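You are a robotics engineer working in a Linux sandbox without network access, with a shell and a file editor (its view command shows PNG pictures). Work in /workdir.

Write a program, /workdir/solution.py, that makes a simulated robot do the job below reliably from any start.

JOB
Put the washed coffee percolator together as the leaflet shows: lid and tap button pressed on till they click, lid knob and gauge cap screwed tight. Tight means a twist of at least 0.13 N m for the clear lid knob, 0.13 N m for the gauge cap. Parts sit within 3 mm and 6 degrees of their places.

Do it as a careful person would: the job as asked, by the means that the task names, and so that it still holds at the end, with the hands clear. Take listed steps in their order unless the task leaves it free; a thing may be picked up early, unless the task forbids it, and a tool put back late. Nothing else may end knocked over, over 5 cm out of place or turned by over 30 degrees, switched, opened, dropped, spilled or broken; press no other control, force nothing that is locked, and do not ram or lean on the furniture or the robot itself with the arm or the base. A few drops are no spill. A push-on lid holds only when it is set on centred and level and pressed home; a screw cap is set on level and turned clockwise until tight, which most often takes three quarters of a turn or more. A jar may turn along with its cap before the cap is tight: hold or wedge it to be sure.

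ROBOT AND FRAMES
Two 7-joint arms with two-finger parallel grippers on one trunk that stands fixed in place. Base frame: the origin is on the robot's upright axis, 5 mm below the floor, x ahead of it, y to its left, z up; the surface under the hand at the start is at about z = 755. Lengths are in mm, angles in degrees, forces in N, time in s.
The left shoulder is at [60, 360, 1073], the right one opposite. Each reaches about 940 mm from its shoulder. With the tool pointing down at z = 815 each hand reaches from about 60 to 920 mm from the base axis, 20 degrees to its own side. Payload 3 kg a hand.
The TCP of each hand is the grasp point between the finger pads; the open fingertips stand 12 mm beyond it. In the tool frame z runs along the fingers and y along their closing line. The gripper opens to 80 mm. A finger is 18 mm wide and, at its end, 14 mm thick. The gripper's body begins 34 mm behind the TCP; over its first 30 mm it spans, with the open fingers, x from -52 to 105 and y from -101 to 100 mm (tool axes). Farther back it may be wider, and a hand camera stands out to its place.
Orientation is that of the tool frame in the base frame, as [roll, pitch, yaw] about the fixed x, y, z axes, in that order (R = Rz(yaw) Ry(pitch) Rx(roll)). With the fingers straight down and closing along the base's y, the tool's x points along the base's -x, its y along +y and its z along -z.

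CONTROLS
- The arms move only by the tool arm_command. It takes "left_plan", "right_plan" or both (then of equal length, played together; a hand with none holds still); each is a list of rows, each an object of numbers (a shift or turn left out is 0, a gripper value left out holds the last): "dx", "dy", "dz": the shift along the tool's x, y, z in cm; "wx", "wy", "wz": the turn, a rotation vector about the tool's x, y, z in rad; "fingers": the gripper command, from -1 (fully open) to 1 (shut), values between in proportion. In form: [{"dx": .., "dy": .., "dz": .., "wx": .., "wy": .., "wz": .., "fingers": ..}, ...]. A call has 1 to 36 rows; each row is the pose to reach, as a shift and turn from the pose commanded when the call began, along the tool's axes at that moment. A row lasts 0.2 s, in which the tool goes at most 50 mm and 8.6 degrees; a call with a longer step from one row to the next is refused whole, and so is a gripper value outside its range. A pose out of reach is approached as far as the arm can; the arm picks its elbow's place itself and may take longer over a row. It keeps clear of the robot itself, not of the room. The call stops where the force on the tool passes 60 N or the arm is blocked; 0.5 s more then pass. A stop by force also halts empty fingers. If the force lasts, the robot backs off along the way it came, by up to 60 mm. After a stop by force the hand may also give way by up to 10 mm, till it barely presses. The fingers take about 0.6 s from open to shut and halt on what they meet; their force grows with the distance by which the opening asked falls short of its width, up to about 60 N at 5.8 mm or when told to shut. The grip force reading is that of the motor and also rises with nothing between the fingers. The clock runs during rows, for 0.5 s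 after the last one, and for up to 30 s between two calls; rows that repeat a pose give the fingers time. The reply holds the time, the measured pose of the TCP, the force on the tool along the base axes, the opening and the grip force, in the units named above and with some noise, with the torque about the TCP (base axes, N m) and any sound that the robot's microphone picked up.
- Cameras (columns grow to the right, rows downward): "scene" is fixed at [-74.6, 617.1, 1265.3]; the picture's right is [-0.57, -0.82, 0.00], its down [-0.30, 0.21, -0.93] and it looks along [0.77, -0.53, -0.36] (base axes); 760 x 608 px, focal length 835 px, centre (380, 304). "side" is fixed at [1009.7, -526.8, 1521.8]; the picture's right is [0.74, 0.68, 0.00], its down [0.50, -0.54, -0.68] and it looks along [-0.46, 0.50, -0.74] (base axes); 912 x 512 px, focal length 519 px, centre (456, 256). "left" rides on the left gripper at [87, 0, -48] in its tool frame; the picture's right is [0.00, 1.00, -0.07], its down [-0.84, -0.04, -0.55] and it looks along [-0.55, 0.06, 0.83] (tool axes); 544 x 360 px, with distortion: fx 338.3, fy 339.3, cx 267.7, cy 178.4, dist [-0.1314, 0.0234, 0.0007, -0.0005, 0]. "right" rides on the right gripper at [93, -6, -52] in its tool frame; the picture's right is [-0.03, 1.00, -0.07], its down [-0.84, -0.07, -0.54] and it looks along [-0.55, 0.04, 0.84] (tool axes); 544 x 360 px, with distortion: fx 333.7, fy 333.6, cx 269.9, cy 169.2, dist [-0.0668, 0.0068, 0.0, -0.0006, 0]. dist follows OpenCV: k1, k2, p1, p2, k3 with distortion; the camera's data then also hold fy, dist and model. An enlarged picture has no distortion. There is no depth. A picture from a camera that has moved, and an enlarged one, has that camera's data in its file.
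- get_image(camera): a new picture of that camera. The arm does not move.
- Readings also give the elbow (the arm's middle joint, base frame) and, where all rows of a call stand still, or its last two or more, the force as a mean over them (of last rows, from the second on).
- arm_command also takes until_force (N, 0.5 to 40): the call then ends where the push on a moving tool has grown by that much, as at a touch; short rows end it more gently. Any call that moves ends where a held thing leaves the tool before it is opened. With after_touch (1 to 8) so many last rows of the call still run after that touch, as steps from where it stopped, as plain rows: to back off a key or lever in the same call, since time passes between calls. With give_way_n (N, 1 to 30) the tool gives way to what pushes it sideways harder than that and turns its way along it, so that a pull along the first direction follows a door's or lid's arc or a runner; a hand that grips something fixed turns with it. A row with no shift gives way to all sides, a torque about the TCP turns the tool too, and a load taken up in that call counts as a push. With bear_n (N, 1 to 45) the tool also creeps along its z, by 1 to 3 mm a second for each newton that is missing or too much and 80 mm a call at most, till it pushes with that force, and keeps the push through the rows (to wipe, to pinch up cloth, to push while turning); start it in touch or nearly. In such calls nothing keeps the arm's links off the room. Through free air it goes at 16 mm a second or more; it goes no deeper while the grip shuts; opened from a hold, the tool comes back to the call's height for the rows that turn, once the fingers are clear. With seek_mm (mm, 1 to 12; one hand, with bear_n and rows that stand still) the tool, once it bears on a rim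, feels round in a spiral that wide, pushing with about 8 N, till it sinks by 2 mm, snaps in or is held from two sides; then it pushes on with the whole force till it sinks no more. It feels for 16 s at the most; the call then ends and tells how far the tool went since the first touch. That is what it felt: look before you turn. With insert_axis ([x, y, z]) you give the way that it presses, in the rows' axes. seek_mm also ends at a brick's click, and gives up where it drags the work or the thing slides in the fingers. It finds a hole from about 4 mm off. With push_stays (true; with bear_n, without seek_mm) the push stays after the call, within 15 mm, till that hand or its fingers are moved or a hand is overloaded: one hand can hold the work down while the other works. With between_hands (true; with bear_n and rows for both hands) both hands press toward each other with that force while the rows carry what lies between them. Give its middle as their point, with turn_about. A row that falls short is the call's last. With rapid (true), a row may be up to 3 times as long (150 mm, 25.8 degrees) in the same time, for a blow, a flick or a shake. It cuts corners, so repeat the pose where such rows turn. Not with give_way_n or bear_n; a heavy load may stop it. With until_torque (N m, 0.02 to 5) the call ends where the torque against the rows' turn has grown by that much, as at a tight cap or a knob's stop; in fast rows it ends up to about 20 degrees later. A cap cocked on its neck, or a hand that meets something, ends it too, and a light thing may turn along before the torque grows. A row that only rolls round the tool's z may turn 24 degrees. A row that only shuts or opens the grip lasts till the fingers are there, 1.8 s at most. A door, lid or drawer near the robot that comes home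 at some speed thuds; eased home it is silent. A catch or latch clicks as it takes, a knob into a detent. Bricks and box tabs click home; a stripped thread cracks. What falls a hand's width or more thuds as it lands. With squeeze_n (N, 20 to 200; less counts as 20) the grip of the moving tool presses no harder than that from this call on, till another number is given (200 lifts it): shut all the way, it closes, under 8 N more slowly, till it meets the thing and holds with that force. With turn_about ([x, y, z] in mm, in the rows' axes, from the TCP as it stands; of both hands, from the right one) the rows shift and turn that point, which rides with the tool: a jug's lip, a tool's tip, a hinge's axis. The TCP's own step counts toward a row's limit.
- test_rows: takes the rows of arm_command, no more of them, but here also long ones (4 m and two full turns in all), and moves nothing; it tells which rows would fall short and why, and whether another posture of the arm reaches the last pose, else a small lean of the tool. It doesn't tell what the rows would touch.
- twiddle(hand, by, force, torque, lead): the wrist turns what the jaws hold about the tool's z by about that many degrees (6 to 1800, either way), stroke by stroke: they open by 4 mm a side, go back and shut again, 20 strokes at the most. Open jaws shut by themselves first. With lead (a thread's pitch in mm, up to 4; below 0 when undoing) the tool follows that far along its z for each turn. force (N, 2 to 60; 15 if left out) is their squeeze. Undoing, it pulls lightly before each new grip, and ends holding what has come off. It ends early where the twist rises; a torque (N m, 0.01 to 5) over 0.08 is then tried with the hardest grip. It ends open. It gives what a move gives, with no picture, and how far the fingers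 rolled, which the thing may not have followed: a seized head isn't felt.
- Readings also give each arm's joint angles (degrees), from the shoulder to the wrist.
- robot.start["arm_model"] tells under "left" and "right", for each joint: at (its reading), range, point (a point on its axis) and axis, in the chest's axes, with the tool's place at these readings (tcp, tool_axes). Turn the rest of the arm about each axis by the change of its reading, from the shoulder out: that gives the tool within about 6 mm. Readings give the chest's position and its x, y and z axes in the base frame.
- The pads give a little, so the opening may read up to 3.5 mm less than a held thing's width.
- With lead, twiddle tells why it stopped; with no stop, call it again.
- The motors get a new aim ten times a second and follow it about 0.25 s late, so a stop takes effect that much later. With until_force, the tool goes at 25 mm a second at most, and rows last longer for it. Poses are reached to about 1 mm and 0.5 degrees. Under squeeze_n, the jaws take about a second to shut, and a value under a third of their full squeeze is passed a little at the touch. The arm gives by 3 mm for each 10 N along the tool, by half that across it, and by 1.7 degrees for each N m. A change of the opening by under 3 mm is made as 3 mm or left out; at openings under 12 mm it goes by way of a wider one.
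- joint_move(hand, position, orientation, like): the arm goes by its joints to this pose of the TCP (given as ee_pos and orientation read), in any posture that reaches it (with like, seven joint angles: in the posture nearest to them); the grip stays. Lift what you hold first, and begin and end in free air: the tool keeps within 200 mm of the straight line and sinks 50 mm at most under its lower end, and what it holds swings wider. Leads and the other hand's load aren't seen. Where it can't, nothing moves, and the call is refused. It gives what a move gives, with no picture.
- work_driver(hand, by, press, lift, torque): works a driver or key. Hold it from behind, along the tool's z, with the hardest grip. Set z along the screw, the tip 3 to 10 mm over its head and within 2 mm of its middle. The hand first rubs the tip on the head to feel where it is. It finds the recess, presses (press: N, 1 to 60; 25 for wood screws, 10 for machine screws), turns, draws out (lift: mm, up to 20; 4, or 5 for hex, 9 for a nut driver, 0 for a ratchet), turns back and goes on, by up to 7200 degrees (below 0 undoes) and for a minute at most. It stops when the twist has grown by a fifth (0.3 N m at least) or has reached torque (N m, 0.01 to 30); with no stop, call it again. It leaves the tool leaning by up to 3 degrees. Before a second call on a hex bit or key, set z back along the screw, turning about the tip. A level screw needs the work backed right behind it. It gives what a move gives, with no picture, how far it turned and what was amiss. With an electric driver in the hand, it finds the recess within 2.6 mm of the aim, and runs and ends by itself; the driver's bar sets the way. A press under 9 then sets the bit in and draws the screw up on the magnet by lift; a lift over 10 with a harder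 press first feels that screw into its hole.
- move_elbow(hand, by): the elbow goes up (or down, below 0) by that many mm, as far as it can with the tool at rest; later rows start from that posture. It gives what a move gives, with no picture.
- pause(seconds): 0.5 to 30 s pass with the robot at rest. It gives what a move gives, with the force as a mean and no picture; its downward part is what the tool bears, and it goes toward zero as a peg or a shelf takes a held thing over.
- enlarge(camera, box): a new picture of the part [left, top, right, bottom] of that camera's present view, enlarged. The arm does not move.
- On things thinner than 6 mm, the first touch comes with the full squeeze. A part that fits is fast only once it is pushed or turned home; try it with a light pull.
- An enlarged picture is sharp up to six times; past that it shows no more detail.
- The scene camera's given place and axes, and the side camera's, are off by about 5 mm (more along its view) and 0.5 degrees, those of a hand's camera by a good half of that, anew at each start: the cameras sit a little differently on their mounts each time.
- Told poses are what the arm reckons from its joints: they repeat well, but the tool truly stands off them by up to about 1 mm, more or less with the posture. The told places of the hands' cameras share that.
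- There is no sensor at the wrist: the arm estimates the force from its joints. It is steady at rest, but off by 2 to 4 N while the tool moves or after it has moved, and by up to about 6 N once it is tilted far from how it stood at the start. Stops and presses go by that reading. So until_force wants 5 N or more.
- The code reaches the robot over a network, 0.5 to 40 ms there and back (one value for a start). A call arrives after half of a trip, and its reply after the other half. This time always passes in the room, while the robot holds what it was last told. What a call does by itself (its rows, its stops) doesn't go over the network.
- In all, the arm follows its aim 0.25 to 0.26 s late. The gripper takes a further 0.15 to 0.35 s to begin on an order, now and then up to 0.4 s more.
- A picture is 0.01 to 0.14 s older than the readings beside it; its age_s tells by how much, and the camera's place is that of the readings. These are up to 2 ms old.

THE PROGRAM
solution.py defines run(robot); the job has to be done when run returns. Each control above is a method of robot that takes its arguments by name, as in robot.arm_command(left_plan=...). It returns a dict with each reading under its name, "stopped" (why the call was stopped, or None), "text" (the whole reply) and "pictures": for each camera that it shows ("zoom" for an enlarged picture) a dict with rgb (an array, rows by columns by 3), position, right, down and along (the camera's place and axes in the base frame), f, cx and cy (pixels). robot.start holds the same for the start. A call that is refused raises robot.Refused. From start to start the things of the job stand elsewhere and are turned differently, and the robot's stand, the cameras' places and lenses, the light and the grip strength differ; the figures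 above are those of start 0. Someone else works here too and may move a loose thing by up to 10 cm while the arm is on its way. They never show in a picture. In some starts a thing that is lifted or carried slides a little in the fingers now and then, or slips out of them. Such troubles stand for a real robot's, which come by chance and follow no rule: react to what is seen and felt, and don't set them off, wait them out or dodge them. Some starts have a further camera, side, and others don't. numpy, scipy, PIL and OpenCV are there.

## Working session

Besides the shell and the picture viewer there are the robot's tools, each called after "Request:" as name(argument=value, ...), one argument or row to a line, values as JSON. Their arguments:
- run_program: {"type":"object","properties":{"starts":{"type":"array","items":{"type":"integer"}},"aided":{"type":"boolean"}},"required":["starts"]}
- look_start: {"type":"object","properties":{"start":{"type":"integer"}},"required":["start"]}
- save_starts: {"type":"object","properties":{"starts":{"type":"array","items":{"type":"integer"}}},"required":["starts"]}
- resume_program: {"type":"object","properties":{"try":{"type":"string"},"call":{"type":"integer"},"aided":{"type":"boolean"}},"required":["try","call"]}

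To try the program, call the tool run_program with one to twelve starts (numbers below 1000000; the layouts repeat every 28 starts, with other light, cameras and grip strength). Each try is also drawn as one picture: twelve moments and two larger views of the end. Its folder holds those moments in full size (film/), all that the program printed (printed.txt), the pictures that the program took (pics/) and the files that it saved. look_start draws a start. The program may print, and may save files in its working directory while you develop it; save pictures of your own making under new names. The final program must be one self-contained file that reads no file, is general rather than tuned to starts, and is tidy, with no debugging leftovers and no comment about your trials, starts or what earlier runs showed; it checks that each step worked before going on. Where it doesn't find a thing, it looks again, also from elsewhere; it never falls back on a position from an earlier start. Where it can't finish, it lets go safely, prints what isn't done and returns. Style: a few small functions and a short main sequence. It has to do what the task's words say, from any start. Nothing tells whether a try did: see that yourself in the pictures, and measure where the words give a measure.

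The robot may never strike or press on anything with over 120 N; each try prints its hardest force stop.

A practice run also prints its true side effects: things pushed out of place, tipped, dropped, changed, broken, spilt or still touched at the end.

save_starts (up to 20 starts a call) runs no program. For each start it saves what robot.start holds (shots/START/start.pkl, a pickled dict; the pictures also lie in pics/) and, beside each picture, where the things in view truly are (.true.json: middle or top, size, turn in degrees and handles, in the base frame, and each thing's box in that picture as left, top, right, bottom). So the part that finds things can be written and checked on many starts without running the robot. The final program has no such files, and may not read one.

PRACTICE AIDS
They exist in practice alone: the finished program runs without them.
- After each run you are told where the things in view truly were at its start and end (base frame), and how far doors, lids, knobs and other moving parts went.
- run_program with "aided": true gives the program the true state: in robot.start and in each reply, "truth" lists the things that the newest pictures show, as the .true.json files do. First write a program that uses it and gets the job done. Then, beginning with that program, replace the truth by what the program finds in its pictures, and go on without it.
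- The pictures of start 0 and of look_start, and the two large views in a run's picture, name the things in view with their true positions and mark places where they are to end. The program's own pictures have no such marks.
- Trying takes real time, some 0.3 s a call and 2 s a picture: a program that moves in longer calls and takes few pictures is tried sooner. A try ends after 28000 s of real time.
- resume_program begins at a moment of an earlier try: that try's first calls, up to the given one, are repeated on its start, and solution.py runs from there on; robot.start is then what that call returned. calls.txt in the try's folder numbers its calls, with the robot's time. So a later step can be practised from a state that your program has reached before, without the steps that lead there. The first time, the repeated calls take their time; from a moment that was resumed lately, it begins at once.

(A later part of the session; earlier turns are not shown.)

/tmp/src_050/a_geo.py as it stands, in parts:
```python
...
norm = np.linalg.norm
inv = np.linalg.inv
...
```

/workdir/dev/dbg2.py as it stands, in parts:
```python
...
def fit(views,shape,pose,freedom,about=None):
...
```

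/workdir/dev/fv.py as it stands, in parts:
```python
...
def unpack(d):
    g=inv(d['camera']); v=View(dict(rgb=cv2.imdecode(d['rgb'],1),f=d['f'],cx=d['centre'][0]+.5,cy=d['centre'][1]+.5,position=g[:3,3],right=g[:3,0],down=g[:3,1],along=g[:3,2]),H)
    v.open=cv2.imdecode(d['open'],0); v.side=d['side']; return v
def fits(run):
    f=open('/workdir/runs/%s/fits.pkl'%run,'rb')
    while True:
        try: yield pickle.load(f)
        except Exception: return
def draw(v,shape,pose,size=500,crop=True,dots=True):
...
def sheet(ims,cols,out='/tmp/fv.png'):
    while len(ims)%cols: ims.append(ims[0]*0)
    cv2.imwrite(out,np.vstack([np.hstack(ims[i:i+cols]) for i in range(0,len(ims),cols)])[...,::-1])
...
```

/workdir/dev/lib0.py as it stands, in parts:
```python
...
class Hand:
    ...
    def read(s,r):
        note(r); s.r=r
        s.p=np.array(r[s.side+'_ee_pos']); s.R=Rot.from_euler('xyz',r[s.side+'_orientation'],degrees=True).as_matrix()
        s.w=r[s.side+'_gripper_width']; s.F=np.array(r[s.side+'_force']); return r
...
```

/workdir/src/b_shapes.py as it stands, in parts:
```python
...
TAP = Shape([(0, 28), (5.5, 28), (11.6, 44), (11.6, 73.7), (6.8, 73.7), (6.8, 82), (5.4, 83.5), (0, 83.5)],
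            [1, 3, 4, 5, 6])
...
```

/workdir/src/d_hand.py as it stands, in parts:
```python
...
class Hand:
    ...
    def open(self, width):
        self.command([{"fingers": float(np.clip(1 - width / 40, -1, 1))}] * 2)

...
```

```bash
cd /workdir && cat src/e_bench.py; cat dev/dbg2.py dev/fv.py dev/lg.sh dev/ll.sh dev/mk.sh dev/rs.sh dev/sub.py
```

```text
# ------------------------------------------------------------------ the work place

class Bench:
    """The hands, and what is known of the pot, the loose parts and what stands round them."""

    def __init__(self, robot):
        self.hands = [Hand(robot, side) for side in ("left", "right")]
        self.pot, self.top, self.middle, self.leaflet, self.trays = frame([650, 0, 755]), RIM, None, None, []
        self.fitted, self.brought, self.loose, self.snags, self.misses, self.surveys = [], None, {}, [], [], 0

    @property
    def scale(self):
        return norm(self.pot[:3, 0])

    def place(self, part, height):
        return self.pot @ frame(part.site + height * UP, turn(bearing(part.site) * UP))

    def percolator(self):
        """Clouds of points on the outside of the percolator, as far as it is built."""
        return ([apply(self.pot, cloud) for cloud in POT]
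                + [apply(self.place(part, part.seat), part.shape.cloud) for part in self.fitted[5:]])

    def surroundings(self, but=None):
        """Points on the leaflet, the trays' rims, the loose parts and whatever the fingers have run into."""
        edges = [widened(corners, by) for corners in self.trays for by in (0, -9)]
        rims = [np.linspace(a, b, 60) for corners in edges for a, b in zip(corners, np.roll(corners, 1, 0))]
        loose = [apply(pose, shape.cloud) for shape, pose in self.loose.items() if shape is not but]
        return np.vstack([self.leaflet, *rims, *loose, *self.snags])

    def obstacles(self, but=None):
        return np.vstack([*self.percolator(), self.surroundings(but)])

    def ground(self, spots):
        """The height of the table or the tray under each spot."""
        return self.pot[2, 3] + 4.7 * np.any([within(widened(corners, 9), spots) for corners in self.trays], 0)

    def likely(self, spots):
        """How likely a part is at each spot: less so away from the trays, and where it was sought in vain."""
        near = [within(np.vstack([widened(corners, by) for corners in self.trays]), spots) for by in (25, 70)]
        missed = sum(norm((spots - miss)[..., :2], axis=-1) < 15 for miss in self.misses)
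        return (.4 + .3 * sum(near)) * .6 ** missed

    def confirm(self, found, spot, trouble):
        """Go on if a part was found at a spot; else note that it was sought there in vain."""
        if not found:
            self.misses.append(spot)
            raise Trouble(trouble)

    def inset(self, spot):
        """How far a spot lies inside the part of the table that the trays span."""
        return depth(np.vstack(self.trays), spot)

    def parked(self, hand):
        return hand.aimed(apply(self.pot, 170 * UP), 55, 15, 480)

    def in_turn(self):
        """The hands in the order in which they can leave: those at work from the top down, else the inner one first."""
        return sorted(self.hands, key=lambda hand: -hand.at[2] if hand.way else
                      (hand.at[1] - self.parked(hand)[1, 3]) * hand.sign)

    def park(self, but=None):
        """Take the hands out of the way, with their cameras on the pot."""
        for hand in self.in_turn():
            if hand is not but and norm(self.parked(hand)[:3, 3] - hand.at) > 10:
                hand.move(self.parked(hand))
                hand.unwind(self.parked(hand))

    def other(self, hand):
        return self.hands[hand is self.hands[0]]

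    def enter(self, hand, way):
        """Bring a hand to the upper end of a way down, with the other hand making room if it is idle."""
        other = self.other(hand)
        lack = 350 - min((other.at[1] - pose[1, 3]) * other.sign for pose in way)
        if lack > 60 and not other.way:
            other.move(shifted(other.pose, lack * other.sign * Y))
        hand.move(shifted(hand.pose, max(0, way[-1][2, 3] - hand.at[2]) * UP), way[-1])
        hand.way = way


def find_pot(bench):
    """Find the pot from afar, and the first time also the table's height."""
    heights, unsure = (range(720, 785, 6), 6) if bench.middle is None else (bench.middle[2:], 0)
    for x, y in (380, 230), (470, 280), (320, 280):
        for hand in bench.hands:
            hand.move(frame([x, y * hand.sign, 1250], attitude(-28 * hand.sign, 7)))
        views = [hand.look() for hand in bench.hands]
        pot, spots = frame(axes=bench.pot[:3, :3]), grid(range(350, 900, 5), range(-280, 281, 5), heights)
        scores = sweep(views, BODY if bench.top is RIM else COVER, pot, spots).mean(0)
        bench.pot, found = fit(views, bench.top, shifted(pot, spots[scores.argmax()]), [6, 6, unsure])
        if found.mean() > .3:
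            return views
    raise Trouble("the pot is not to be seen")


def calibrate(bench):
    """Learn from the pot's rim how the cameras sit on the hands, and the pot's exact place and size."""
    rim, pots, views = apply(bench.pot, RIM.middle), [], []

    def unknowns(x):
        pot = frame(rim + 10 * x[:3], np.eye(3) * (1 + .03 * x[3])) @ frame(-RIM.middle)
        return pot, frame(3 * x[4:7], turn(.4 * x[7:]))

    def scene(x):
        pot, mount = unknowns(x)
        return [(view, RIM, inv(view.given @ mount) @ pot) for view in views if view.hand is hand]

    bench.park()
    for hand in bench.hands:
        for aim in ((-20, 0, 230), (20, 30, 220), (30, 0, 300, (.3 * hand.sign, -.2)), (30, -12, 180),
                    (90, 0, 230, (-.25 * hand.sign, 0))):
            hand.move(hand.aimed(rim, *aim))
            views.append(hand.look(rim, 115))
        bench.park()
        views.append(hand.look(rim - 40 * UP, 150))
        x, found = adjust(scene, np.zeros(10), 10)
        need(found.mean() > .45, "the pot's rim does not show well")
        pot, hand.mount = unknowns(x)
        pots.append(pot)
    bench.pot = np.mean(pots, 0)
    for hand, pot in zip(bench.hands, pots):
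        hand.bias = apply(bench.pot, RIM.middle) - apply(pot, RIM.middle)
        hand.note(hand.reply)
    return views


def find_front(bench, views):
    """Turn the pot's frame so that the tap and the gauge lie where the views show them."""
    turns = np.array([turn(angle * UP) for angle in np.arange(0, 360, .5)])
    scores = sum(sweep(views, shape, bench.pot, turns @ bench.pot[:3, :3] @ site).mean(0)
                 for shape, site in ((GAUGE, AT_GAUGE), (TAP, AT_TAP)))
    bench.pot = bench.pot @ frame(axes=turns[scores.argmax()])


def check_pot(bench):
    """Park the hands and see where the pot stands now."""
    for _ in range(2):
        bench.park()
        views = [hand.look(apply(bench.pot, 150 * UP), 150) for hand in bench.hands]
        fits = {top: fit(views, top, bench.pot, [4, 4, 0]) for top in (RIM, COVER)}
        top = max(fits, key=lambda top: fits[top][1].mean())
        if fits[top][1].mean() > .3:
            bench.pot, bench.top = fits[top][0], top
            return find_front(bench, views)
        find_pot(bench)
    raise Trouble("the pot does not show well")


def find_leaflet(bench, views):
    """Find the leaflet's stand, which overhangs the table behind the pot, by its front edge."""
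    edge, spots = grid([0], range(-170, 171, 10), [0], [0], [1], [0], [0]), grid(range(70, 330), [0], [151])
    poses = [frame(bench.pot[:3, 3], turn(angle * UP)) for angle in np.arange(-14, 14, .5)]
    scores = np.array([np.mean([view.match(edge, pose, spots) for view in views], 0) for pose in poses])
    pose, spot = np.unravel_index(scores.argmax(), scores.shape)
    bench.leaflet = apply(shifted(poses[pose], spots[spot]), LEAFLET)


def find_trays(bench, views):
    """Find the corners of the green trays' rims."""
    corner = bench.middle + [-360, -560, 14]
    spots = corner + 2 * grid(range(380), range(560), [0])
    green = np.sort([view.colours(spots) @ GREEN for view in views], 0)[-2].reshape(380, -1)
    mask = cv2.morphologyEx(np.uint8(green > .6 * np.percentile(green, 90)), cv2.MORPH_OPEN, np.ones((5, 5)))
    mask = cv2.morphologyEx(mask, cv2.MORPH_CLOSE, np.ones((45, 1)), borderValue=0)
    patches = cv2.findContours(mask, cv2.RETR_EXTERNAL, cv2.CHAIN_APPROX_SIMPLE)[0]
    bench.trays = [corner + cv2.boxPoints(cv2.minAreaRect(patch)) @ [2 * Y, 2 * X]
                   for patch in patches if cv2.contourArea(patch) > 9000]


def rate(stations, shape, pose, shifts):
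    """How well a shape shows from the two stations that see it best, for each shift of its pose."""
    scores = np.sort([sweep(views, shape, pose, shifts).max(0) for views in stations], 0)[-2:].mean(0)
    if shape in TINTS:
        spots = shifts[:, None] + apply(pose, shape.middle + 9 * np.array([X, Y, -X, -Y]))
        tint = np.max([view.colours(spots).mean(1) @ TINTS[shape] for views in stations for view in views], 0)
        scores *= tint.clip(.3, 1)
    return scores


def rate_alone(stations, shape, pose, shifts):
    """The same, less what also shows beyond the shape's ends, as the long edges of trays and tables do."""
    beyond = min(shape.height + 12, 145) * pose[:3, 2]
    scores = rate(stations, shape, pose, np.vstack([shifts, shifts + beyond, shifts - beyond])).reshape(3, -1)
    return scores[0] - scores[1:].max(0).clip(0) * (tilt(pose) > 45)


def vet(bench, stations, shape, pose):
    """Fit a shape to the enlarged views of a place, and score it. The stem must show in all of them, foot and all."""
    shares = {view: view.shown(apply(pose, shape.cloud)) for views in stations for view in views[1:]}
    shares = {view: share for view, share in shares.items() if share > .2}
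    if not shares:
        return 0, pose
    pose, found = fit_resting([*shares], shape, pose, 1.5, bench.ground(pose[:3, 3]))
    if shape is STEM:
        score = (11 * rate_alone(stations, STEM, pose, CENTRE[None]) * np.average(found, 0, [*shares.values()]) ** 3
                 * np.sqrt(rate(stations, FOOT, pose, CENTRE[None]).clip(.03)))
    else:
        score = rate_alone([views[1:] for views in stations], shape, pose, CENTRE[None]) * found.max()
    return score[0] * bench.likely(apply(pose, shape.middle)), pose


def search(bench, stations, shape, tilts):
    """The best place for a shape that rests at one of these tilts, with its score."""
    long, candidates, corners = shape.height > 100, [], np.vstack(bench.trays)[:, :2]
    low, high = corners.min(0) - [60, 110], corners.max(0) + [70, 110]
    if shape is SOCKET and TUBE in bench.loose:
        low, high = apply(bench.loose[TUBE], TUBE.middle)[:2] + [[-120], [120]]
    for slant in tilts:
        lying = slant % 180 > 0
        coarse = [views[:1] if lying and long else views[1:] for views in stations]
        pitch = 4 if lying and long else 2
        spots = grid(*map(np.arange, low, high, [pitch] * 2), [0])
        spots[:, 2] = bench.ground(spots)
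        for swing in range(0, 360, 5 if long else 24) if lying else [0]:
            axes = bench.scale * turn(swing * UP) @ turn(slant * Y)
            pose = frame(-axes @ shape.middle * [1, 1, 0] - (shape.cloud @ axes[2]).min() * UP, axes)
            if lying and not swing:
                middles = spots + apply(pose, shape.middle)
                spots = spots[np.max([views[0].colours(middles) @ GREEN for views in stations], 0) < .07]
            near = spots[np.argsort(rate(coarse, shape, pose, spots) * bench.likely(spots))[-100:]]
            scores = rate_alone(coarse, shape, pose, near) * bench.likely(near)
            candidates += [(scores[i], shifted(pose, near[i])) for i in peaks(scores, near, 2 if lying else 5)]
    return max((vet(bench, stations, shape, pose) for _, pose in sorted(candidates, key=first)[-40:]), key=first)


def survey(bench, wanted):
    """Look over both sides of the table, from new places each time, and find the loose things."""
    stations = []
    ahead, aside, inward = [(0, 235, 10), (-50, 250, 35), (40, 130, -10), (20, 320, 20)][bench.surveys % 4]
    bench.surveys += 1
    bench.park()
    for hand in bench.hands:
        for aim in (inward, -10, 520), (inward + 70, -8, 450):
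            hand.move(hand.aimed(bench.middle + [ahead, aside * hand.sign, 0], *aim))
            stations.append([hand.look(), *map(hand.zoom, grid([.275, .725], [.275, .725]), [.275] * 4)])
            hand.mask_fingers(*stations[-1])
        bench.park()
    views = sum(stations, [])
    for view, cloud in product(views, [*bench.percolator(), bench.leaflet]):
        view.cover(cloud)
    if len(bench.trays) < 2:
        find_trays(bench, [station[0] for station in stations])
        need(len(bench.trays) > 1, "the trays are not to be seen")
    socket, bench.loose = bench.loose.get(SOCKET), {}
    for shape in LID, STEM, BASKET, SPREADER, TUBE, BUTTON, KNOB, COLLAR, CAP, SOCKET, SPRING:
        if any(part.shape is shape for part in bench.fitted):
            continue
        score, pose = (1, socket) if shape is SOCKET and socket is not None else search(bench, stations, shape, [0])
        if shape is wanted.shape and score < .2:
            score, pose = max((score, pose), search(bench, stations, shape, wanted.tilts), key=first)
        if score > .045:
            bench.loose[shape] = pose
            for view in views:
                view.cover(apply(pose, shape.cloud))


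# ---------------- dev instrumentation
import pickle, time, sys, traceback
np.set_printoptions(precision=2, suppress=True, linewidth=200)
MAXA=5; TRUTH={}; ST=dict(n=0,t=0,k=0,bench=None); LOG=open('log.txt','w'); FITS=open('fits.pkl','wb')
NM={LID:'percolator lid',STEM:'pump stem',BASKET:'coffee basket',SPREADER:'spreader plate',TUBE:'gauge tube',BUTTON:'tap button',KNOB:'clear lid knob',COLLAR:'brass collar',CAP:'gauge cap',SPRING:'basket spring'}
SN={v:k for k,v in list(globals().items()) if isinstance(v,Shape)}
def log(*a): print('#%d t%.0f'%(ST['n'],ST['t']),*a,file=LOG,flush=True)
def tr(shape):
    t=TRUTH.get(NM.get(shape)); return '' if not t else 'true %s tilt %s z%s yaw %s'%(t['centre'],t.get('tilt'),t.get('foot_top_z'),t.get('yaw'))
class Spy:
    def __init__(s,robot):
        s.robot=robot; s.start=robot.start; s.Refused=robot.Refused; s.see(robot.start)
    def see(s,r):
        ST['t']=r.get('t',ST['t'])
        for t in r.get('truth') or []: TRUTH[t['name']]=t
    def __getattr__(s,name):
        def call(**k):
            r=getattr(s.robot,name)(**k); ST['n']+=1; s.see(r)
            if name=='arm_command':
                side='left' if 'left_plan' in k else 'right'; o={a:b for a,b in k.items() if 'plan' not in a and a!='insert_axis'}
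                ex=[l[:130] for l in r['text'].split('\n') if not l.startswith(('left_','right_','chest','t:','stops so')) and 'joints allow' not in l and 'hardest press' not in l and 'head pan' not in l]
                if o or ex or set(k[side+'_plan'][0])=={'wz','dz'} and len(k[side+'_plan'])==1: log('  ',side,o,np.array(r[side+'_ee_pos']),'yaw %.0f'%wrap(r[side+'_orientation'][2]-180),'F',r[side+'_force'],'Tz',r[side+'_ft_torque'][2],'w',r[side+'_gripper_width'],ex or '')
                if abs(r[side+'_joint angles'][2])>100 and 'squeeze_n' in k: log('  swung',side,r[side+'_joint angles'])
            if name=='joint_move': log('  joint_move',k['hand'],r[k['hand']+'_joint angles'],r['stopped'])
            return r
        return call
def pack(v): return dict(rgb=cv2.imencode('.png',v.rgb)[1],f=v.f,centre=v.centre,camera=v.camera,open=cv2.imencode('.png',v.open)[1],side=v.hand.side)
_fit=fit
def fit(views,shape,pose,freedom,about=None):
    p,f=_fit(views,shape,pose,freedom,about); who=sys._getframe(1).f_code.co_name
    if who in('<listcomp>','<dictcomp>','fit_resting'): who=sys._getframe(2).f_code.co_name
    if who=='see_load': ST.setdefault('fs',[]).append(f)
    if who not in('search','vet'):
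        A=np.eye(3) if about is None else about[:3,:3]
        if who!='see_load' or ST.get('last')!=ST['n']:
            ST['last']=ST['n']; pickle.dump((ST['n'],who,SN[shape],[pack(v) for v in views],pose,freedom,about,p,f),FITS); FITS.flush()
            log(' fit',who,SN[shape],f,'d',(apply(p,shape.middle)-apply(pose,shape.middle))@A,'at',apply(p,shape.middle).round(1),'tilt %.1f'%tilt(p),tr(shape))
    return p,f
def spy(name,after):
    f=globals()[name]
    def g(*a,**k):
        r=f(*a,**k); after(r,*a); return r
    globals()[name]=g
def showplan(tag):
    def a(r,*_):
        if sys._getframe(2).f_code.co_name not in('plan_pick','risk','remedies'): log(' ',tag,r.hand.side,'risk %.2f'%r.risk,r.way[0][:3,3],r.hand.angles(r.way[0]),'up',(r.way[2]-r.way[0])[:3,3].round())
    return a
for n in('plan_pick','plan_insertion','plan_setting_down'): spy(n,showplan(n))
spy('search',lambda r,b,st,sh,ti: log(' search',SN[sh],'%.2f'%r[0],*([apply(r[1],sh.middle).round(),'tilt %.0f'%tilt(r[1])] if r[1] is not None else []),tr(sh)))
spy('carry_pot',lambda r,b,a,s: log(' carried pot',a,s))
spy('see_load',lambda r,b,h: log(' load',r[1][:3,3],'swing %.1f'%np.degrees(np.arctan2(r[1][0,2],-r[1][2,2])),'at',apply(h.pose@r[1],r[0].shape.middle).round(1),'H',np.array(ST['fs'][-6:]).mean(1)))
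spy('slide',lambda r,*a: log(' slid',a[3],tr(COLLAR)))
def potlog(r,b,*_):
    t=TRUTH.get('coffee percolator'); log(' pot',b.pot[:3,3],'S %.3f face %.1f'%(b.scale,bearing(b.pot[:3,0])),*(['true',(np.array(t['centre'])-25.4*b.scale*heading(t['yaw']-90))[:2],t['foot_top_z'][0],wrap(t['yaw']-90)] if t else []))
spy('check_pot',potlog)
spy('tray_rose',lambda r,*a: log(' tray_rose',r))
_rem=remedies
def remedies(b,p,k):
    r=list(_rem(b,p,k)); log(' remedies',[('%.1f'%min(k,99),f.func.__name__[:5],f.args[1].name[-6:] if f.args[1] else f.args[2][:2].round().tolist()) for k,f in r]); return r
_mount=mount
def mount(b,part,again):
    if again>=MAXA: raise SystemExit("too many attempts")
    log('==',part.name,'again' if again else '')
    pickle.dump(dict(pot=b.pot,leaflet=b.leaflet[[0,1,2,-1,-2,len(b.leaflet)//2]],trays=b.trays,fitted=len(b.fitted),loose={SN[k]:v for k,v in b.loose.items()},surveys=b.surveys,hands=[(h.mount,h.bias) for h in b.hands]),open('state%d.pkl'%ST['n'],'wb'))
    try: _mount(b,part,again)
    except Trouble as e: log('!! TROUBLE',e,'@',[f.name for f in traceback.extract_tb(e.__traceback__)][2:],tr(part.shape)); raise
    log(' done',tr(part.shape))
_run=run
def run(robot):
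    t0=time.process_time()
    try: _run(Spy(robot))
    except SystemExit as e: print(e)
    print('t',ST['t'],'calls',ST['n'],'cpu %.0f'%(time.process_time()-t0))
"""fv.py RUN n [n...] -> /tmp/fv.png : draw logged fits"""
import sys,pickle,glob
exec(''.join(open(f).read() for f in sorted(glob.glob('/workdir/src/[a-z]_*.py'))))
np.set_printoptions(precision=2, suppress=True, linewidth=200)
class H: mount=np.eye(4); bias=np.zeros(3)
def unpack(d):
    g=inv(d['camera']); v=View(dict(rgb=cv2.imdecode(d['rgb'],1),f=d['f'],cx=d['centre'][0]+.5,cy=d['centre'][1]+.5,position=g[:3,3],right=g[:3,0],down=g[:3,1],along=g[:3,2]),H)
    v.open=cv2.imdecode(d['open'],0); v.side=d['side']; return v
def fits(run):
    f=open('/workdir/runs/%s/fits.pkl'%run,'rb')
    while True:
        try: yield pickle.load(f)
        except Exception: return
def draw(v,shape,pose,size=500,crop=True,dots=True):
    p=v.camera@pose; px=v.trace(v.outline(shape,p,7),p)[0]
    c=(px.max(0)+px.min(0))/2; h=(px.max(0)-px.min(0)).max()*.62+10
    if not crop or h>v.size[0]/2: c=v.size/2; h=v.size[0]/2
    k=size/2/h; M=np.array([[k,0,size/2-k*c[0]],[0,k,size*.4-k*c[1]]])
    im=cv2.warpAffine(v.rgb,M,(size,int(size*.8)),flags=cv2.INTER_CUBIC)
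    if dots:
        for q in px: cv2.circle(im,tuple(np.int32((M@[*q,1])*16)),14,(255,0,0),-1,cv2.LINE_AA,4)
    return im
def sheet(ims,cols,out='/tmp/fv.png'):
    while len(ims)%cols: ims.append(ims[0]*0)
    cv2.imwrite(out,np.vstack([np.hstack(ims[i:i+cols]) for i in range(0,len(ims),cols)])[...,::-1])
if __name__=='__main__':
    ims=[]; jobs=[]
    for a in sys.argv[1:]:
        if '_' in a: jobs.append((a,[]))
        else: jobs[-1][1].append(a)
    for run,ns in jobs:
        for n,who,sn,vs,pose,fr,ab,p,f in fits(run):
            if str(n) in ns or str(n)+sn in ns:
                for d,ff in zip(vs,f):
                    im=draw(unpack(d),globals()[sn],p); cv2.putText(im,'%s %d %s %s %.2f'%(run[9:],n,who,sn,ff),(4,14),0,.5,(255,255,0),1); ims.append(im)
    sheet(ims,min(len(ims),3 if len(ims)!=4 else 2))
#!/bin/bash
# lg.sh run from to : compact log between call numbers
awk -v a=${2:-0} -v b=${3:-99999} '{n=substr($1,2)+0} n>=a&&n<=b' /workdir/runs/$1/log.txt | grep -v -e "\['hardest press[^,]*,[^,]*$" -e 'fit check_pot' -e " pot \[" | sed -e "s/ t[0-9]* */ /; s/\.0\([],]\)/\1/g; s/[{}',]//g; s/  */ /g; s/\[ /[/g; s/ \]/]/g; s/ yaw [-0-9.]*$//; s/stopped in row \([0-9]*\) ([a-z]* hand): the \(force\|torque\).*/STOP \2]/; s/until_//; s/.head pan.*//" | cut -c1-${W:-190} | head -${N:-70}
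#!/bin/bash
# ll.sh run pattern-start count : compact log from the first line that matches
sed -n "/$2/,\$p" /workdir/runs/$1/log.txt | grep -v "search\|fit check_pot\|until_torque" | awk '!(/fit take_hold/ && ++k%2)' | sed -e "s/ t[0-9]* */ /; s/\.0\([],]\)/\1/g; s/[{}',]//g; s/  */ /g; s/\[ /[/g; s/ \]/]/g; s/ z\[.*//; s/stopped in row \([0-9]*\) ([a-z]* hand): the \(force\|torque\).*/STOP]/; s/until_//" | cut -c1-${W:-125} | head -${3:-40}
#!/bin/bash
cd /workdir; cat src/[a-z]_*.py "$@" > solution.py; python3 -m pyflakes solution.py 2>/dev/null; python3 -c "
import os;os.chdir('/tmp');exec(open('/workdir/solution.py').read())"; wc -l solution.py
#!/bin/bash
# rs.sh statefile [script]: build a solution that resumes with that state
cd /workdir; python3 -c "print('STATE=',repr(open('$1','rb').read()))" > /tmp/state.py
cat > /tmp/cont.py <<'F'
def run(robot):
    b=rebuild(Spy(robot),STATE); print(all(persist(b,mount,p) for p in PARTS[len(b.fitted):])); b.park()
F
dev/mk.sh dev/dbg2.py dev/res.py /tmp/state.py ${2:-/tmp/cont.py}
def sub(f,a,b):
    f='/workdir/src/'+{'a':'a_geo','b':'b_shapes','c':'c_vis','d':'d_hand','e':'e_bench','f':'f_plan','g':'g_work'}[f]+'.py'
    s=open(f).read(); assert s.count(a)==1,(f,a,s.count(a)); open(f,'w').write(s.replace(a,b))
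```

```bash
cd /workdir && OMP_NUM_THREADS=1 python3 dev/fv.py 052_start48 788 && W=170 dev/lg.sh 052_start48 770 830
```

```text
#773 fit take_hold BUTTON [0.77 0.63] d [-0.34 -0.88 1.65] at [480.7 -307.3 773.7] tilt 1.4 true [481 -307 773] tilt 0 z[762 785]
#773 fit take_hold BUTTON [0.75 0.58] d [-0.4 -0.76 1.27] at [480.6 -307.2 773.3] tilt 0.0 true [481 -307 773] tilt 0 z[762 785]
#775 right force: 6 [480.6 -306.9 779.8] yaw 150 F [1.6 -0.7 1.5] Tz 0.25 w 31.6 
#779 right squeeze_n: 45 [481.3 -307.7 780.1] yaw 150 F [-0.4 1.2 0.3] Tz 0.1 w 25.0 
#781 plan_insertion right risk 1.38 [442.05 -141.35 848.73] [-39.6 29.4 0.3] up [0. 0. 232.]
#787 fit see_load BUTTON [0.73 0.19] d [-0.76 -0.05 0.12] at [443. -143.1 869.9] tilt 0.1 true [443 -144 868] tilt 0 z[856 879]
#787 load [7.64 -0.06 16.41] swing -29.4 at [443. -143.1 869.9] H [0.46 0.33 0.34 0.43 0.27 0.33]
#788 fit see_site TAP [0.36] d [2.45 -1.6 0.] at [445.1 -143.3 813.2] tilt 0.0 
#792 right force: 6 [444.8 -142.8 862.7] yaw -40 F [-1.3 -2.2 1] Tz 0.27 w 25.0 ["STOP force]
#794 fit see_site TAP [0.37] d [2.54 -1.68 0.] at [445.2 -143.4 813.2] tilt 0.0 
#796 right force: 6 [444.6 -143.2 863.] yaw -40 F [0 -1.4 -0.8] Tz 0.08 w 25.0 ["STOP force]
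#799 fit see_load BUTTON [0.71 0.16] d [-0.39 0.01 0.14] at [443.4 -141.7 868.8] tilt 0.4 true [443 -142 867] tilt 1 z[855 879]
#799 load [8. 0.01 16.44] swing -29.4 at [443.4 -141.7 868.8] H [0.43 0.37 0.35 0.43 0.3 0.31]
#800 fit see_site TAP [0.39] d [2.34 -1.32 0.] at [445. -143. 813.2] tilt 0.0 
#804 right force: 6 [444.1 -142.8 862.1] yaw -40 F [-0.9 -1.3 1.1] Tz 0.09 w 25.0 ["STOP force]
#807 fit see_load BUTTON [0.73 0.2] d [-0.27 0.06 -0.45] at [443. -141.8 869.8] tilt 0.2 true [442 -142 868] tilt 1 z[856 879]
#807 load [7.75 0.06 15.98] swing -29.5 at [443. -141.8 869.8] H [0.46 0.47 0.32 0.47 0.26 0.34]
#808 fit see_site TAP [0.38] d [2.65 -1.58 0.] at [445.3 -143.3 813.2] tilt 0.0 
#812 right force: 6 [445.4 -143.7 862.5] yaw -39 F [-0.4 -0.1 1] Tz 0.12 w 25.0 ["STOP force]
#815 fit see_load BUTTON [0.71 0.18] d [0.33 0.03 -0.2] at [442.3 -141.6 868.9] tilt 0.3 true [442 -143 867] tilt 1 z[855 879]
#815 load [8.08 0.1 15.77] swing -29.5 at [442.3 -141.6 868.9] H [0.44 0.34 0.32 0.29 0.25 0.3]
#816 fit see_site TAP [0.37] d [2.46 -1.48 0.] at [445.1 -143.2 813.2] tilt 0.0 
#820 right force: 6 [443.3 -142.1 860.5] yaw -40 F [-3.7 -0.9 0.7] Tz 0.14 w 25.0 ["STOP force]
#820 !! TROUBLE the tap button does not go on @ [fetch insert] true [444 -143 852] tilt 3 z[840 864]
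#821 plan_setting_down right risk 0.47 [602.98 -375.16 778.31] [80.4 29.55 0.27] up [0. 0. 302.]
#824 right force: 6 [603.6 -375.4 780.] yaw 81 F [-1.8 -0.1 -2.6] Tz -0.03 w 25.0 ["STOP force]
#830 == tap button again
```

View /tmp/fv.png

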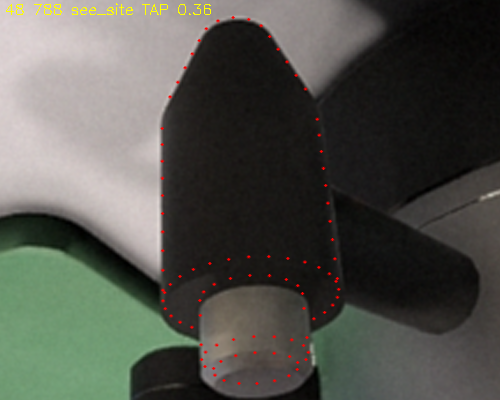

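```bash
cd /workdir && for d in runs/04[5-9]_* runs/05*; do grep -H -m2 "see_site TAP" $d/log.txt 2>/dev/null | sed 's/runs.//; s/.log.txt//' | cut -c1-110; done; grep -c "does not go on" runs/0[45]*/log.txt | grep -v ":0"
```

```text
048_start17:#613 t926  fit see_site TAP [0.68] d [1.59 1.14 0.  ] at [380.5 -19.3 799.1] tilt 0.0 
048_start17:#619 t932  fit see_site TAP [0.69] d [1.92 1.21 0.  ] at [380.8 -19.2 799.1] tilt 0.0 
048_start22:#593 t901  fit see_site TAP [0.67] d [ 1.25 -0.53  0.  ] at [595.  -19.7 802.2] tilt 0.0 
048_start5:#622 t943  fit see_site TAP [0.67] d [ 1.39 -0.29  0.  ] at [499.4  11.7 799.6] tilt 0.0 
048_start5:#628 t950  fit see_site TAP [0.65] d [ 1.73 -0.15  0.  ] at [499.7  11.9 799.6] tilt 0.0 
049_start23:#573 t933  fit see_site TAP [0.64] d [ 0.97 -0.28  0.  ] at [503.8 150.6 811.5] tilt 0.0 
049_start23:#579 t940  fit see_site TAP [0.65] d [ 1.02 -0.27  0.  ] at [503.9 150.6 811.5] tilt 0.0 
049_start26:#590 t894  fit see_site TAP [0.68] d [ 1.92 -0.3   0.  ] at [560.2  -7.3 797.7] tilt 0.0 
049_start26:#594 t899  fit see_site TAP [0.7] d [ 1.98 -0.24  0.  ] at [560.3  -7.2 797.7] tilt 0.0 
049_start27:#593 t920  fit see_site TAP [0.7] d [0.49 0.52 0.  ] at [639.6 -22.7 806.3] tilt 0.0 
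049_start27:#599 t927  fit see_site TAP [0.66] d [0.62 0.64 0.  ] at [639.8 -22.6 806.3] tilt 0.0 
049_start30:#592 t927  fit see_site TAP [0.69] d [ 1.2 -0.3  0. ] at [642.6  85.2 813.6] tilt 0.0 
049_start30:#598 t934  fit see_site TAP [0.68] d [ 1.05 -0.49  0.  ] at [642.5  85.  813.6] tilt 0.0 
049_start39:#610 t967  fit see_site TAP [0.69] d [1.2 1.3 0. ] at [481.4  99.6 810.5] tilt 0.0 
049_start39:#616 t974  fit see_site TAP [0.68] d [1.05 1.38 0.  ] at [481.2  99.7 810.5] tilt 0.0 
049_start47:#584 t892  fit see_site TAP [0.59] d [-0.33  0.36  0.  ] at [ 582.1 -113.1  796.6] tilt 0.0 
049_start47:#590 t899  fit see_site TAP [0.6] d [-0.3   0.46  0.  ] at [ 582.1 -113.   796.6] tilt 0.0 
050_start43:#621 t988  fit see_site TAP [0.73] d [ 1.69 -0.85  0.  ] at [562.  155.2 806.6] tilt 0.0 
050_start49:#602 t936  fit see_site TAP [0.68] d [ 1.01 -0.31  0.  ] at [546.4  54.7 804.4] tilt 0.0 
050_start52:#629 t1004  fit see_site TAP [0.69] d [ 0.67 -0.2   0.  ] at [582.7 -52.6 800.7] tilt 0.0 
050_start65:#627 t991  fit see_site TAP [0.66] d [1.02 0.66 0.  ] at [490.6 127.9 795.5] tilt 0.0 
050_start65:#633 t998  fit see_site TAP [0.66] d [0.97 0.73 0.  ] at [490.5 128.  795.5] tilt 0.0 
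051_start41:#634 t995  fit see_site TAP [0.66] d [ 0.31 -0.1   0.  ] at [656.9  88.7 814.4] tilt 0.0 
051_start6:#701 t1106  fit see_site TAP [0.74] d [1.74 0.85 0.  ] at [572.9 -17.4 806.2] tilt 0.0 
051_start6:#705 t1110  fit see_site TAP [0.72] d [1.43 0.74 0.  ] at [572.6 -17.5 806.2] tilt 0.0 
052_start20:#896 t1668  fit see_site TAP [0.64] d [ 0.65 -0.1   0.  ] at [476.5 -80.2 815. ] tilt 0.0 
052_start20:#901 t1674  fit see_site TAP [0.63] d [ 0.74 -0.03  0.  ] at [476.6 -80.1 815. ] tilt 0.0 
052_start44:#629 t962  fit see_site TAP [0.71] d [0.62 0.12 0.  ] at [527.9  86.6 800.3] tilt 0.0 
052_start48:#788 t1429  fit see_site TAP [0.36] d [ 2.45 -1.6   0.  ] at [ 445.1 -143.3  813.2] tilt 0.0 
052_start48:#794 t1435  fit see_site TAP [0.37] d [ 2.54 -1.68  0.  ] at [ 445.2 -143.4  813.2] tilt 0.0 
runs/052_start12/log.txt:1
runs/052_start48/log.txt:5
```

```bash
cd /workdir && cat > /tmp/a.py <<'E'
import sys; sys.argv=['x']; __name__='m'
exec(open('/workdir/dev/fv.py').read())
ims=[]
for run,N in (('052_start48',788),('052_start20',896),('049_start26',590)):
  for n,who,sn,vs,pose,fr,ab,p,f in fits(run):
    if n==N and who=='see_site':
        v=unpack(vs[0]); print(run,'scale',norm(pose[:3,0]),'cam',inv(v.camera)[:3,3]-pose[:3,3], 'site',pose[:3,3])
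        ims.append(draw(v,TAP,pose))
        for fr in [1.5,1.5,0],[1.5,1.5,1.5],[3,3,3],[.5,.5,0]:
            q,g=fit([v],TAP,pose,fr); print(fr,(q-pose)[:3,3],g)
        ims.append(draw(v,TAP,fit([v],TAP,pose,[3,3,3])[0]))
sheet(ims,2)
E
OMP_NUM_THREADS=1 python3 /tmp/a.py; grep " pot \[" runs/052_start48/log.txt | tail -3;  grep " pot \[" runs/052_start20/log.txt | tail -3
```

```text
052_start48 scale 1.0277506544111814 cam [-71.63  61.81 122.84] site [ 442.63 -141.72  755.9 ]
[1.5, 1.5, 0] [ 2.45 -1.6   0.  ] [0.36]
[1.5, 1.5, 1.5] [0.59 0.27 2.91] [0.63]
[3, 3, 3] [0.57 0.28 2.93] [0.63]
[0.5, 0.5, 0] [ 1.02 -0.55  0.  ] [0.29]
052_start20 scale 1.0263386828850514 cam [-81.49  54.61 149.18] site [475.83 -80.09 757.78]
[1.5, 1.5, 0] [ 0.65 -0.1   0.  ] [0.64]
[1.5, 1.5, 1.5] [ 1.32 -0.59 -0.67] [0.66]
[3, 3, 3] [ 1.42 -0.67 -0.78] [0.66]
[0.5, 0.5, 0] [ 0.61 -0.08  0.  ] [0.64]
049_start26 scale 1.0270707574619948 cam [-99.   -13.   142.43] site [558.28  -6.98 740.42]
[1.5, 1.5, 0] [ 1.92 -0.3   0.  ] [0.68]
[1.5, 1.5, 1.5] [ 1.26 -0.37  0.48] [0.69]
[3, 3, 3] [ 1.31 -0.37  0.45] [0.69]
[0.5, 0.5, 0] [ 1.83 -0.29  0.  ] [0.67]
#932 t1611  pot [ 558.21 -130.8   755.9 ] S 1.028 face -174.5 true [ 557.96 -131.27] 757.0 -174.0
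#1032 t1738  pot [ 558.42 -130.67  755.9 ] S 1.028 face -174.5 true [ 557.96 -131.27] 757.0 -174.0
#1124 t1853  pot [ 558.56 -130.86  755.9 ] S 1.028 face -174.0 true [ 557.96 -131.27] 757.0 -174.0
#875 t1627  pot [591.8  -79.08 757.78] S 1.026 face -179.5 true [591.07 -78.55] 757.0 -179.0
#917 t1693  pot [591.68 -78.84 757.78] S 1.026 face -180.0 true [591.07 -78.55] 757.0 -179.0
#947 t1749  pot [592.14 -79.35 757.78] S 1.026 face 179.5 true [592.07 -79.  ] 757.0 -180.0
```

View /tmp/fv.png

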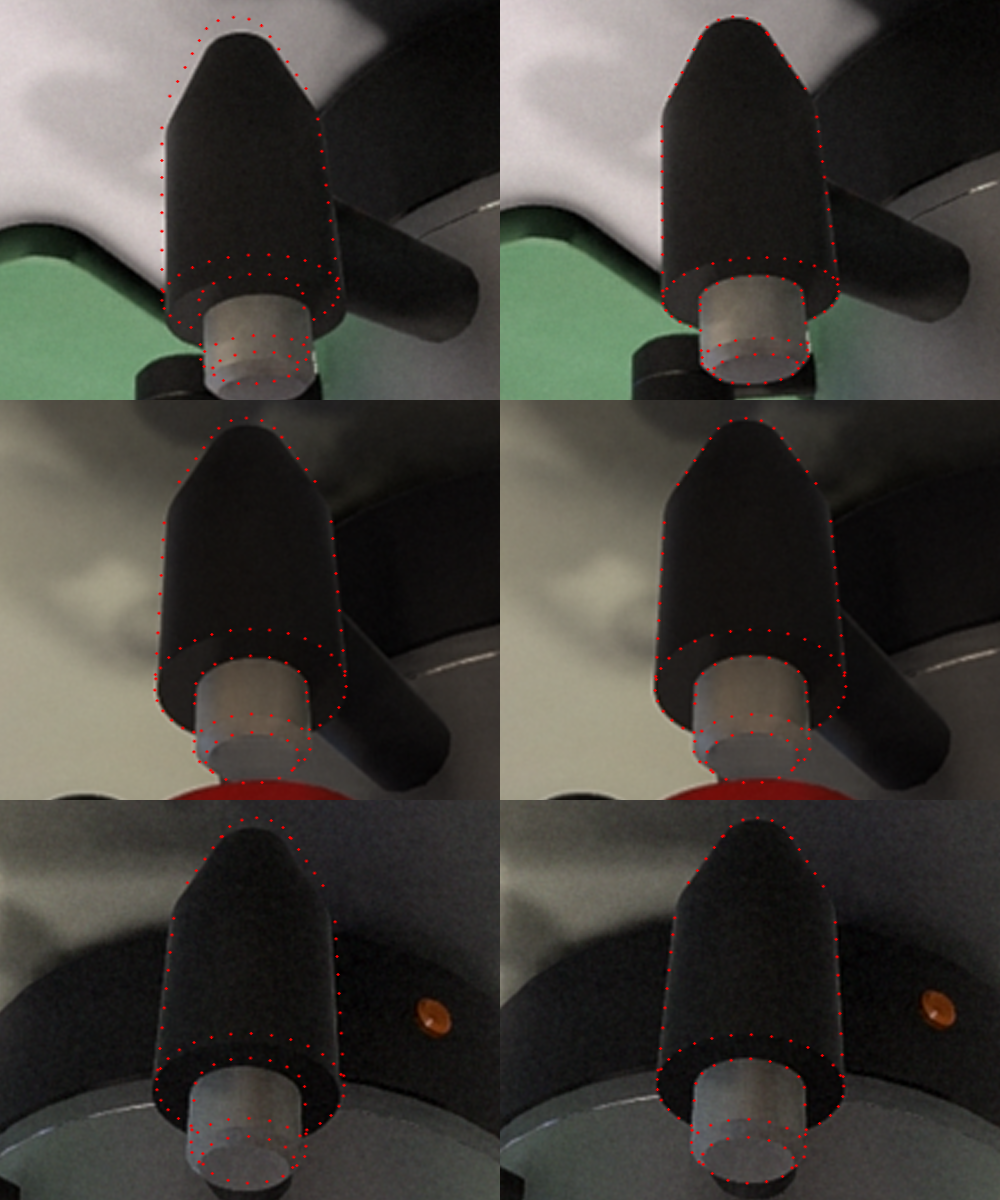

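```bash
cd /workdir && cat > /tmp/a.py <<'E'
import sys,os; sys.argv=['x']; __name__='m'
exec(open('/workdir/dev/fv.py').read())
R={}
for run in sorted(os.listdir('runs')):
  if run[:3] in('048','049','050','051','052') and os.path.exists('runs/%s/fits.pkl'%run):
    for n,who,sn,vs,pose,fr,ab,p,f in fits(run):
      if who=='see_site':
        v=unpack(vs[0]); q,g=fit([v],globals()[sn],pose,[1.5,1.5,1])
        R.setdefault(sn,[]).append([*(p-pose)[:2,3],f[0],*(q-pose)[:3,3],g[0],int(run[9:]),n])
for sn,r in R.items():
    r=np.array(r); print(sn,len(r),'mean',r.mean(0)[:7],'\n  std',r.std(0)[:7])
    dd=norm(r[:,:2]-r[:,3:5],axis=1); print(r[np.argsort(-dd)[:8]])
E
OMP_NUM_THREADS=1 python3 /tmp/a.py
```

```text
RIM 150 mean [-0.04 -0.02  0.57 -0.07 -0.01 -0.21  0.6 ] 
  std [0.46 0.81 0.17 0.52 0.74 0.71 0.16]
[[  0.75  -5.73   0.41  -2.4   -4.61   4.13   0.78  12.   181.  ]
 [  0.41  -5.6    0.4   -2.62  -4.6    4.11   0.79  12.   175.  ]
 [  0.81   0.03   0.06   2.06   0.28   1.15   0.07  18.   240.  ]
 [ -0.75  -0.72   0.51  -1.51  -1.44  -0.84   0.53  48.   346.  ]
 [  0.46   0.57   0.41  -0.27  -0.18  -1.22   0.46  20.   525.  ]
 [ -1.18   0.66   0.46  -0.28   0.16  -1.44   0.59   5.   237.  ]
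 [  0.72  -0.04   0.47   0.09   0.74  -0.59   0.49  26.   163.  ]
 [ -0.56   0.24   0.58  -0.24  -0.69  -0.45   0.59  48.   449.  ]]
COVER 18 mean [-0.17  0.07  0.67 -0.17  0.05 -0.01  0.68] 
  std [0.23 0.29 0.04 0.24 0.29 0.28 0.04]
[[ -0.21  -0.05   0.64  -0.31   0.07   0.27   0.65  30.   303.  ]
 [  0.3    0.08   0.66   0.22  -0.02   0.37   0.68   5.   336.  ]
 [ -0.05   0.25   0.68   0.04   0.32  -0.71   0.72  20.   613.  ]
 [ -0.23  -0.05   0.74  -0.29  -0.12   0.34   0.75  44.   332.  ]
 [ -0.2   -0.48   0.62  -0.17  -0.4   -0.21   0.64   6.   325.  ]
 [ -0.13  -0.02   0.74  -0.19  -0.09   0.28   0.75  47.   318.  ]
 [ -0.06  -0.1    0.63  -0.    -0.16  -0.33   0.65  49.   301.  ]
 [  0.05  -0.14   0.67   0.06  -0.21  -0.29   0.68  43.   328.  ]]
GAUGE 40 mean [-0.34 -0.03  0.65 -0.3   0.02 -0.14  0.65] 
  std [0.63 0.71 0.13 0.56 0.64 0.39 0.13]
[[ -1.36   0.04   0.12  -0.3    0.98  -0.97   0.12   6.   465.  ]
 [ -3.33  -3.7    0.22  -2.82  -3.06  -1.11   0.23   6.   464.  ]
 [ -0.46  -0.46   0.69  -0.06  -0.13  -0.66   0.7   20.   739.  ]
 [ -0.31   0.24   0.61  -0.06   0.64  -1.08   0.63  43.   427.  ]
 [  0.06   0.2    0.7   -0.22  -0.09   0.47   0.69  44.   468.  ]
 [  0.08   0.14   0.68  -0.1   -0.07   0.42   0.68  52.   495.  ]
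 [ -0.15   0.03   0.7   -0.09   0.3   -0.61   0.71   6.   429.  ]
 [ -0.58   0.76   0.71  -0.76   0.57   0.34   0.7   48.   642.  ]]
TAP 69 mean [ 1.57 -0.38  0.56  0.9   0.07  1.01  0.66] 
  std [0.86 1.16 0.15 0.36 0.62 1.2  0.03]
[[   2.45   -1.6     0.36    0.66    0.2     2.86    0.63   48.    788.  ]
 [   2.65   -1.58    0.38    0.91    0.07    2.7     0.63   48.    808.  ]
 [   2.54   -1.68    0.37    0.85   -0.03    2.71    0.64   48.    794.  ]
 [   2.46   -1.48    0.37    0.82    0.14    2.41    0.63   48.    816.  ]
 [   2.73   -2.08    0.35    1.14   -0.44    2.77    0.65   48.   1010.  ]
 [   2.3    -2.23    0.36    0.71   -0.61    2.69    0.65   48.   1100.  ]
 [   2.34   -1.32    0.39    0.8     0.22    2.46    0.64   48.    800.  ]
 [   2.4    -1.12    0.37    0.86    0.4     2.68    0.64   48.   1211.  ]]
```

```bash
cd /workdir && W=175 dev/lg.sh 052_start12 150 215 | grep -v search; OMP_NUM_THREADS=1 python3 dev/fv.py 052_start12 174 175 
```

```text
#152 fit see_load STEM [0.46 0.54] d [0.59 -0.46 -0.07] at [714.3 83.7 1057.] tilt 1.0 true [714 84 1038] tilt 1 z[955 1120]
#152 load [43.72 -2.28 148.01] swing -16.9 at [714.3 83.7 1057.] H [0.5 0.5 0.26 0.5 0.19 0.23]
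#153 fit see_site RIM [0.81] d [0.34 -0.18 0.] at [717.2 85.2 959.6] tilt 0.0 
#157 left force: 6 [717.7 87.8 966.9] yaw -62 F [-0.2 1.4 2.8] Tz 0.23 w 8.8 ["STOP force]
#157 !! TROUBLE the pump stem does not go on @ [fetch insert] true [718 87 875] tilt 0 z[793 958]
#158 plan_setting_down left risk 0.12 [794.17 375.48 906.15] [-46.81 16.93 0.56] up [0. 0. 233.]
#161 left force: 6 [794.1 374.3 926.4] yaw -47 F [0.9 0.3 1.3] Tz 0.12 w 8.8 ["STOP force]
#167 == pump stem again
#171 fit shows_at STEM [0.19] d [-0.18 0.36 0.13] at [716.9 85.9 875.] tilt 0.0 true [792 373 835] tilt 0 z[752 917]
#174 fit shows_at STEM [0.1] d [0.08 0.48 2.63] at [717.1 86. 877.5] tilt 0.0 true [792 373 835] tilt 0 z[752 917]
#201 plan_pick left risk 0.06 [791.8 372.44 905.85] [-45. 3. 0.] up [-51. 0. 233.]
#207 fit take_hold STEM [0.68 0.7] d [-0.27 0.76 1.02] at [791.5 373.2 835.] tilt 1.5 true [792 373 835] tilt 0 z[752 917]
#207 fit take_hold STEM [0.6 0.64] d [0.13 0.46 0.59] at [791.9 372.9 834.4] tilt 0.0 true [792 373 835] tilt 0 z[752 917]
#209 left force: 6 [791.9 371.8 906.2] yaw -45 F [-0.7 1.8 3.3] Tz 0.22 w 25.5 
#213 left squeeze_n: 45 [791.9 372.4 907.2] yaw -45 F [-0.8 0.4 0.9] Tz 0.11 w 9.8 
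#215 plan_insertion left risk 0.02 [717.38 86.05 944.67] [-62.3 3.1 -0.2] up [0. 0. 195.]
```

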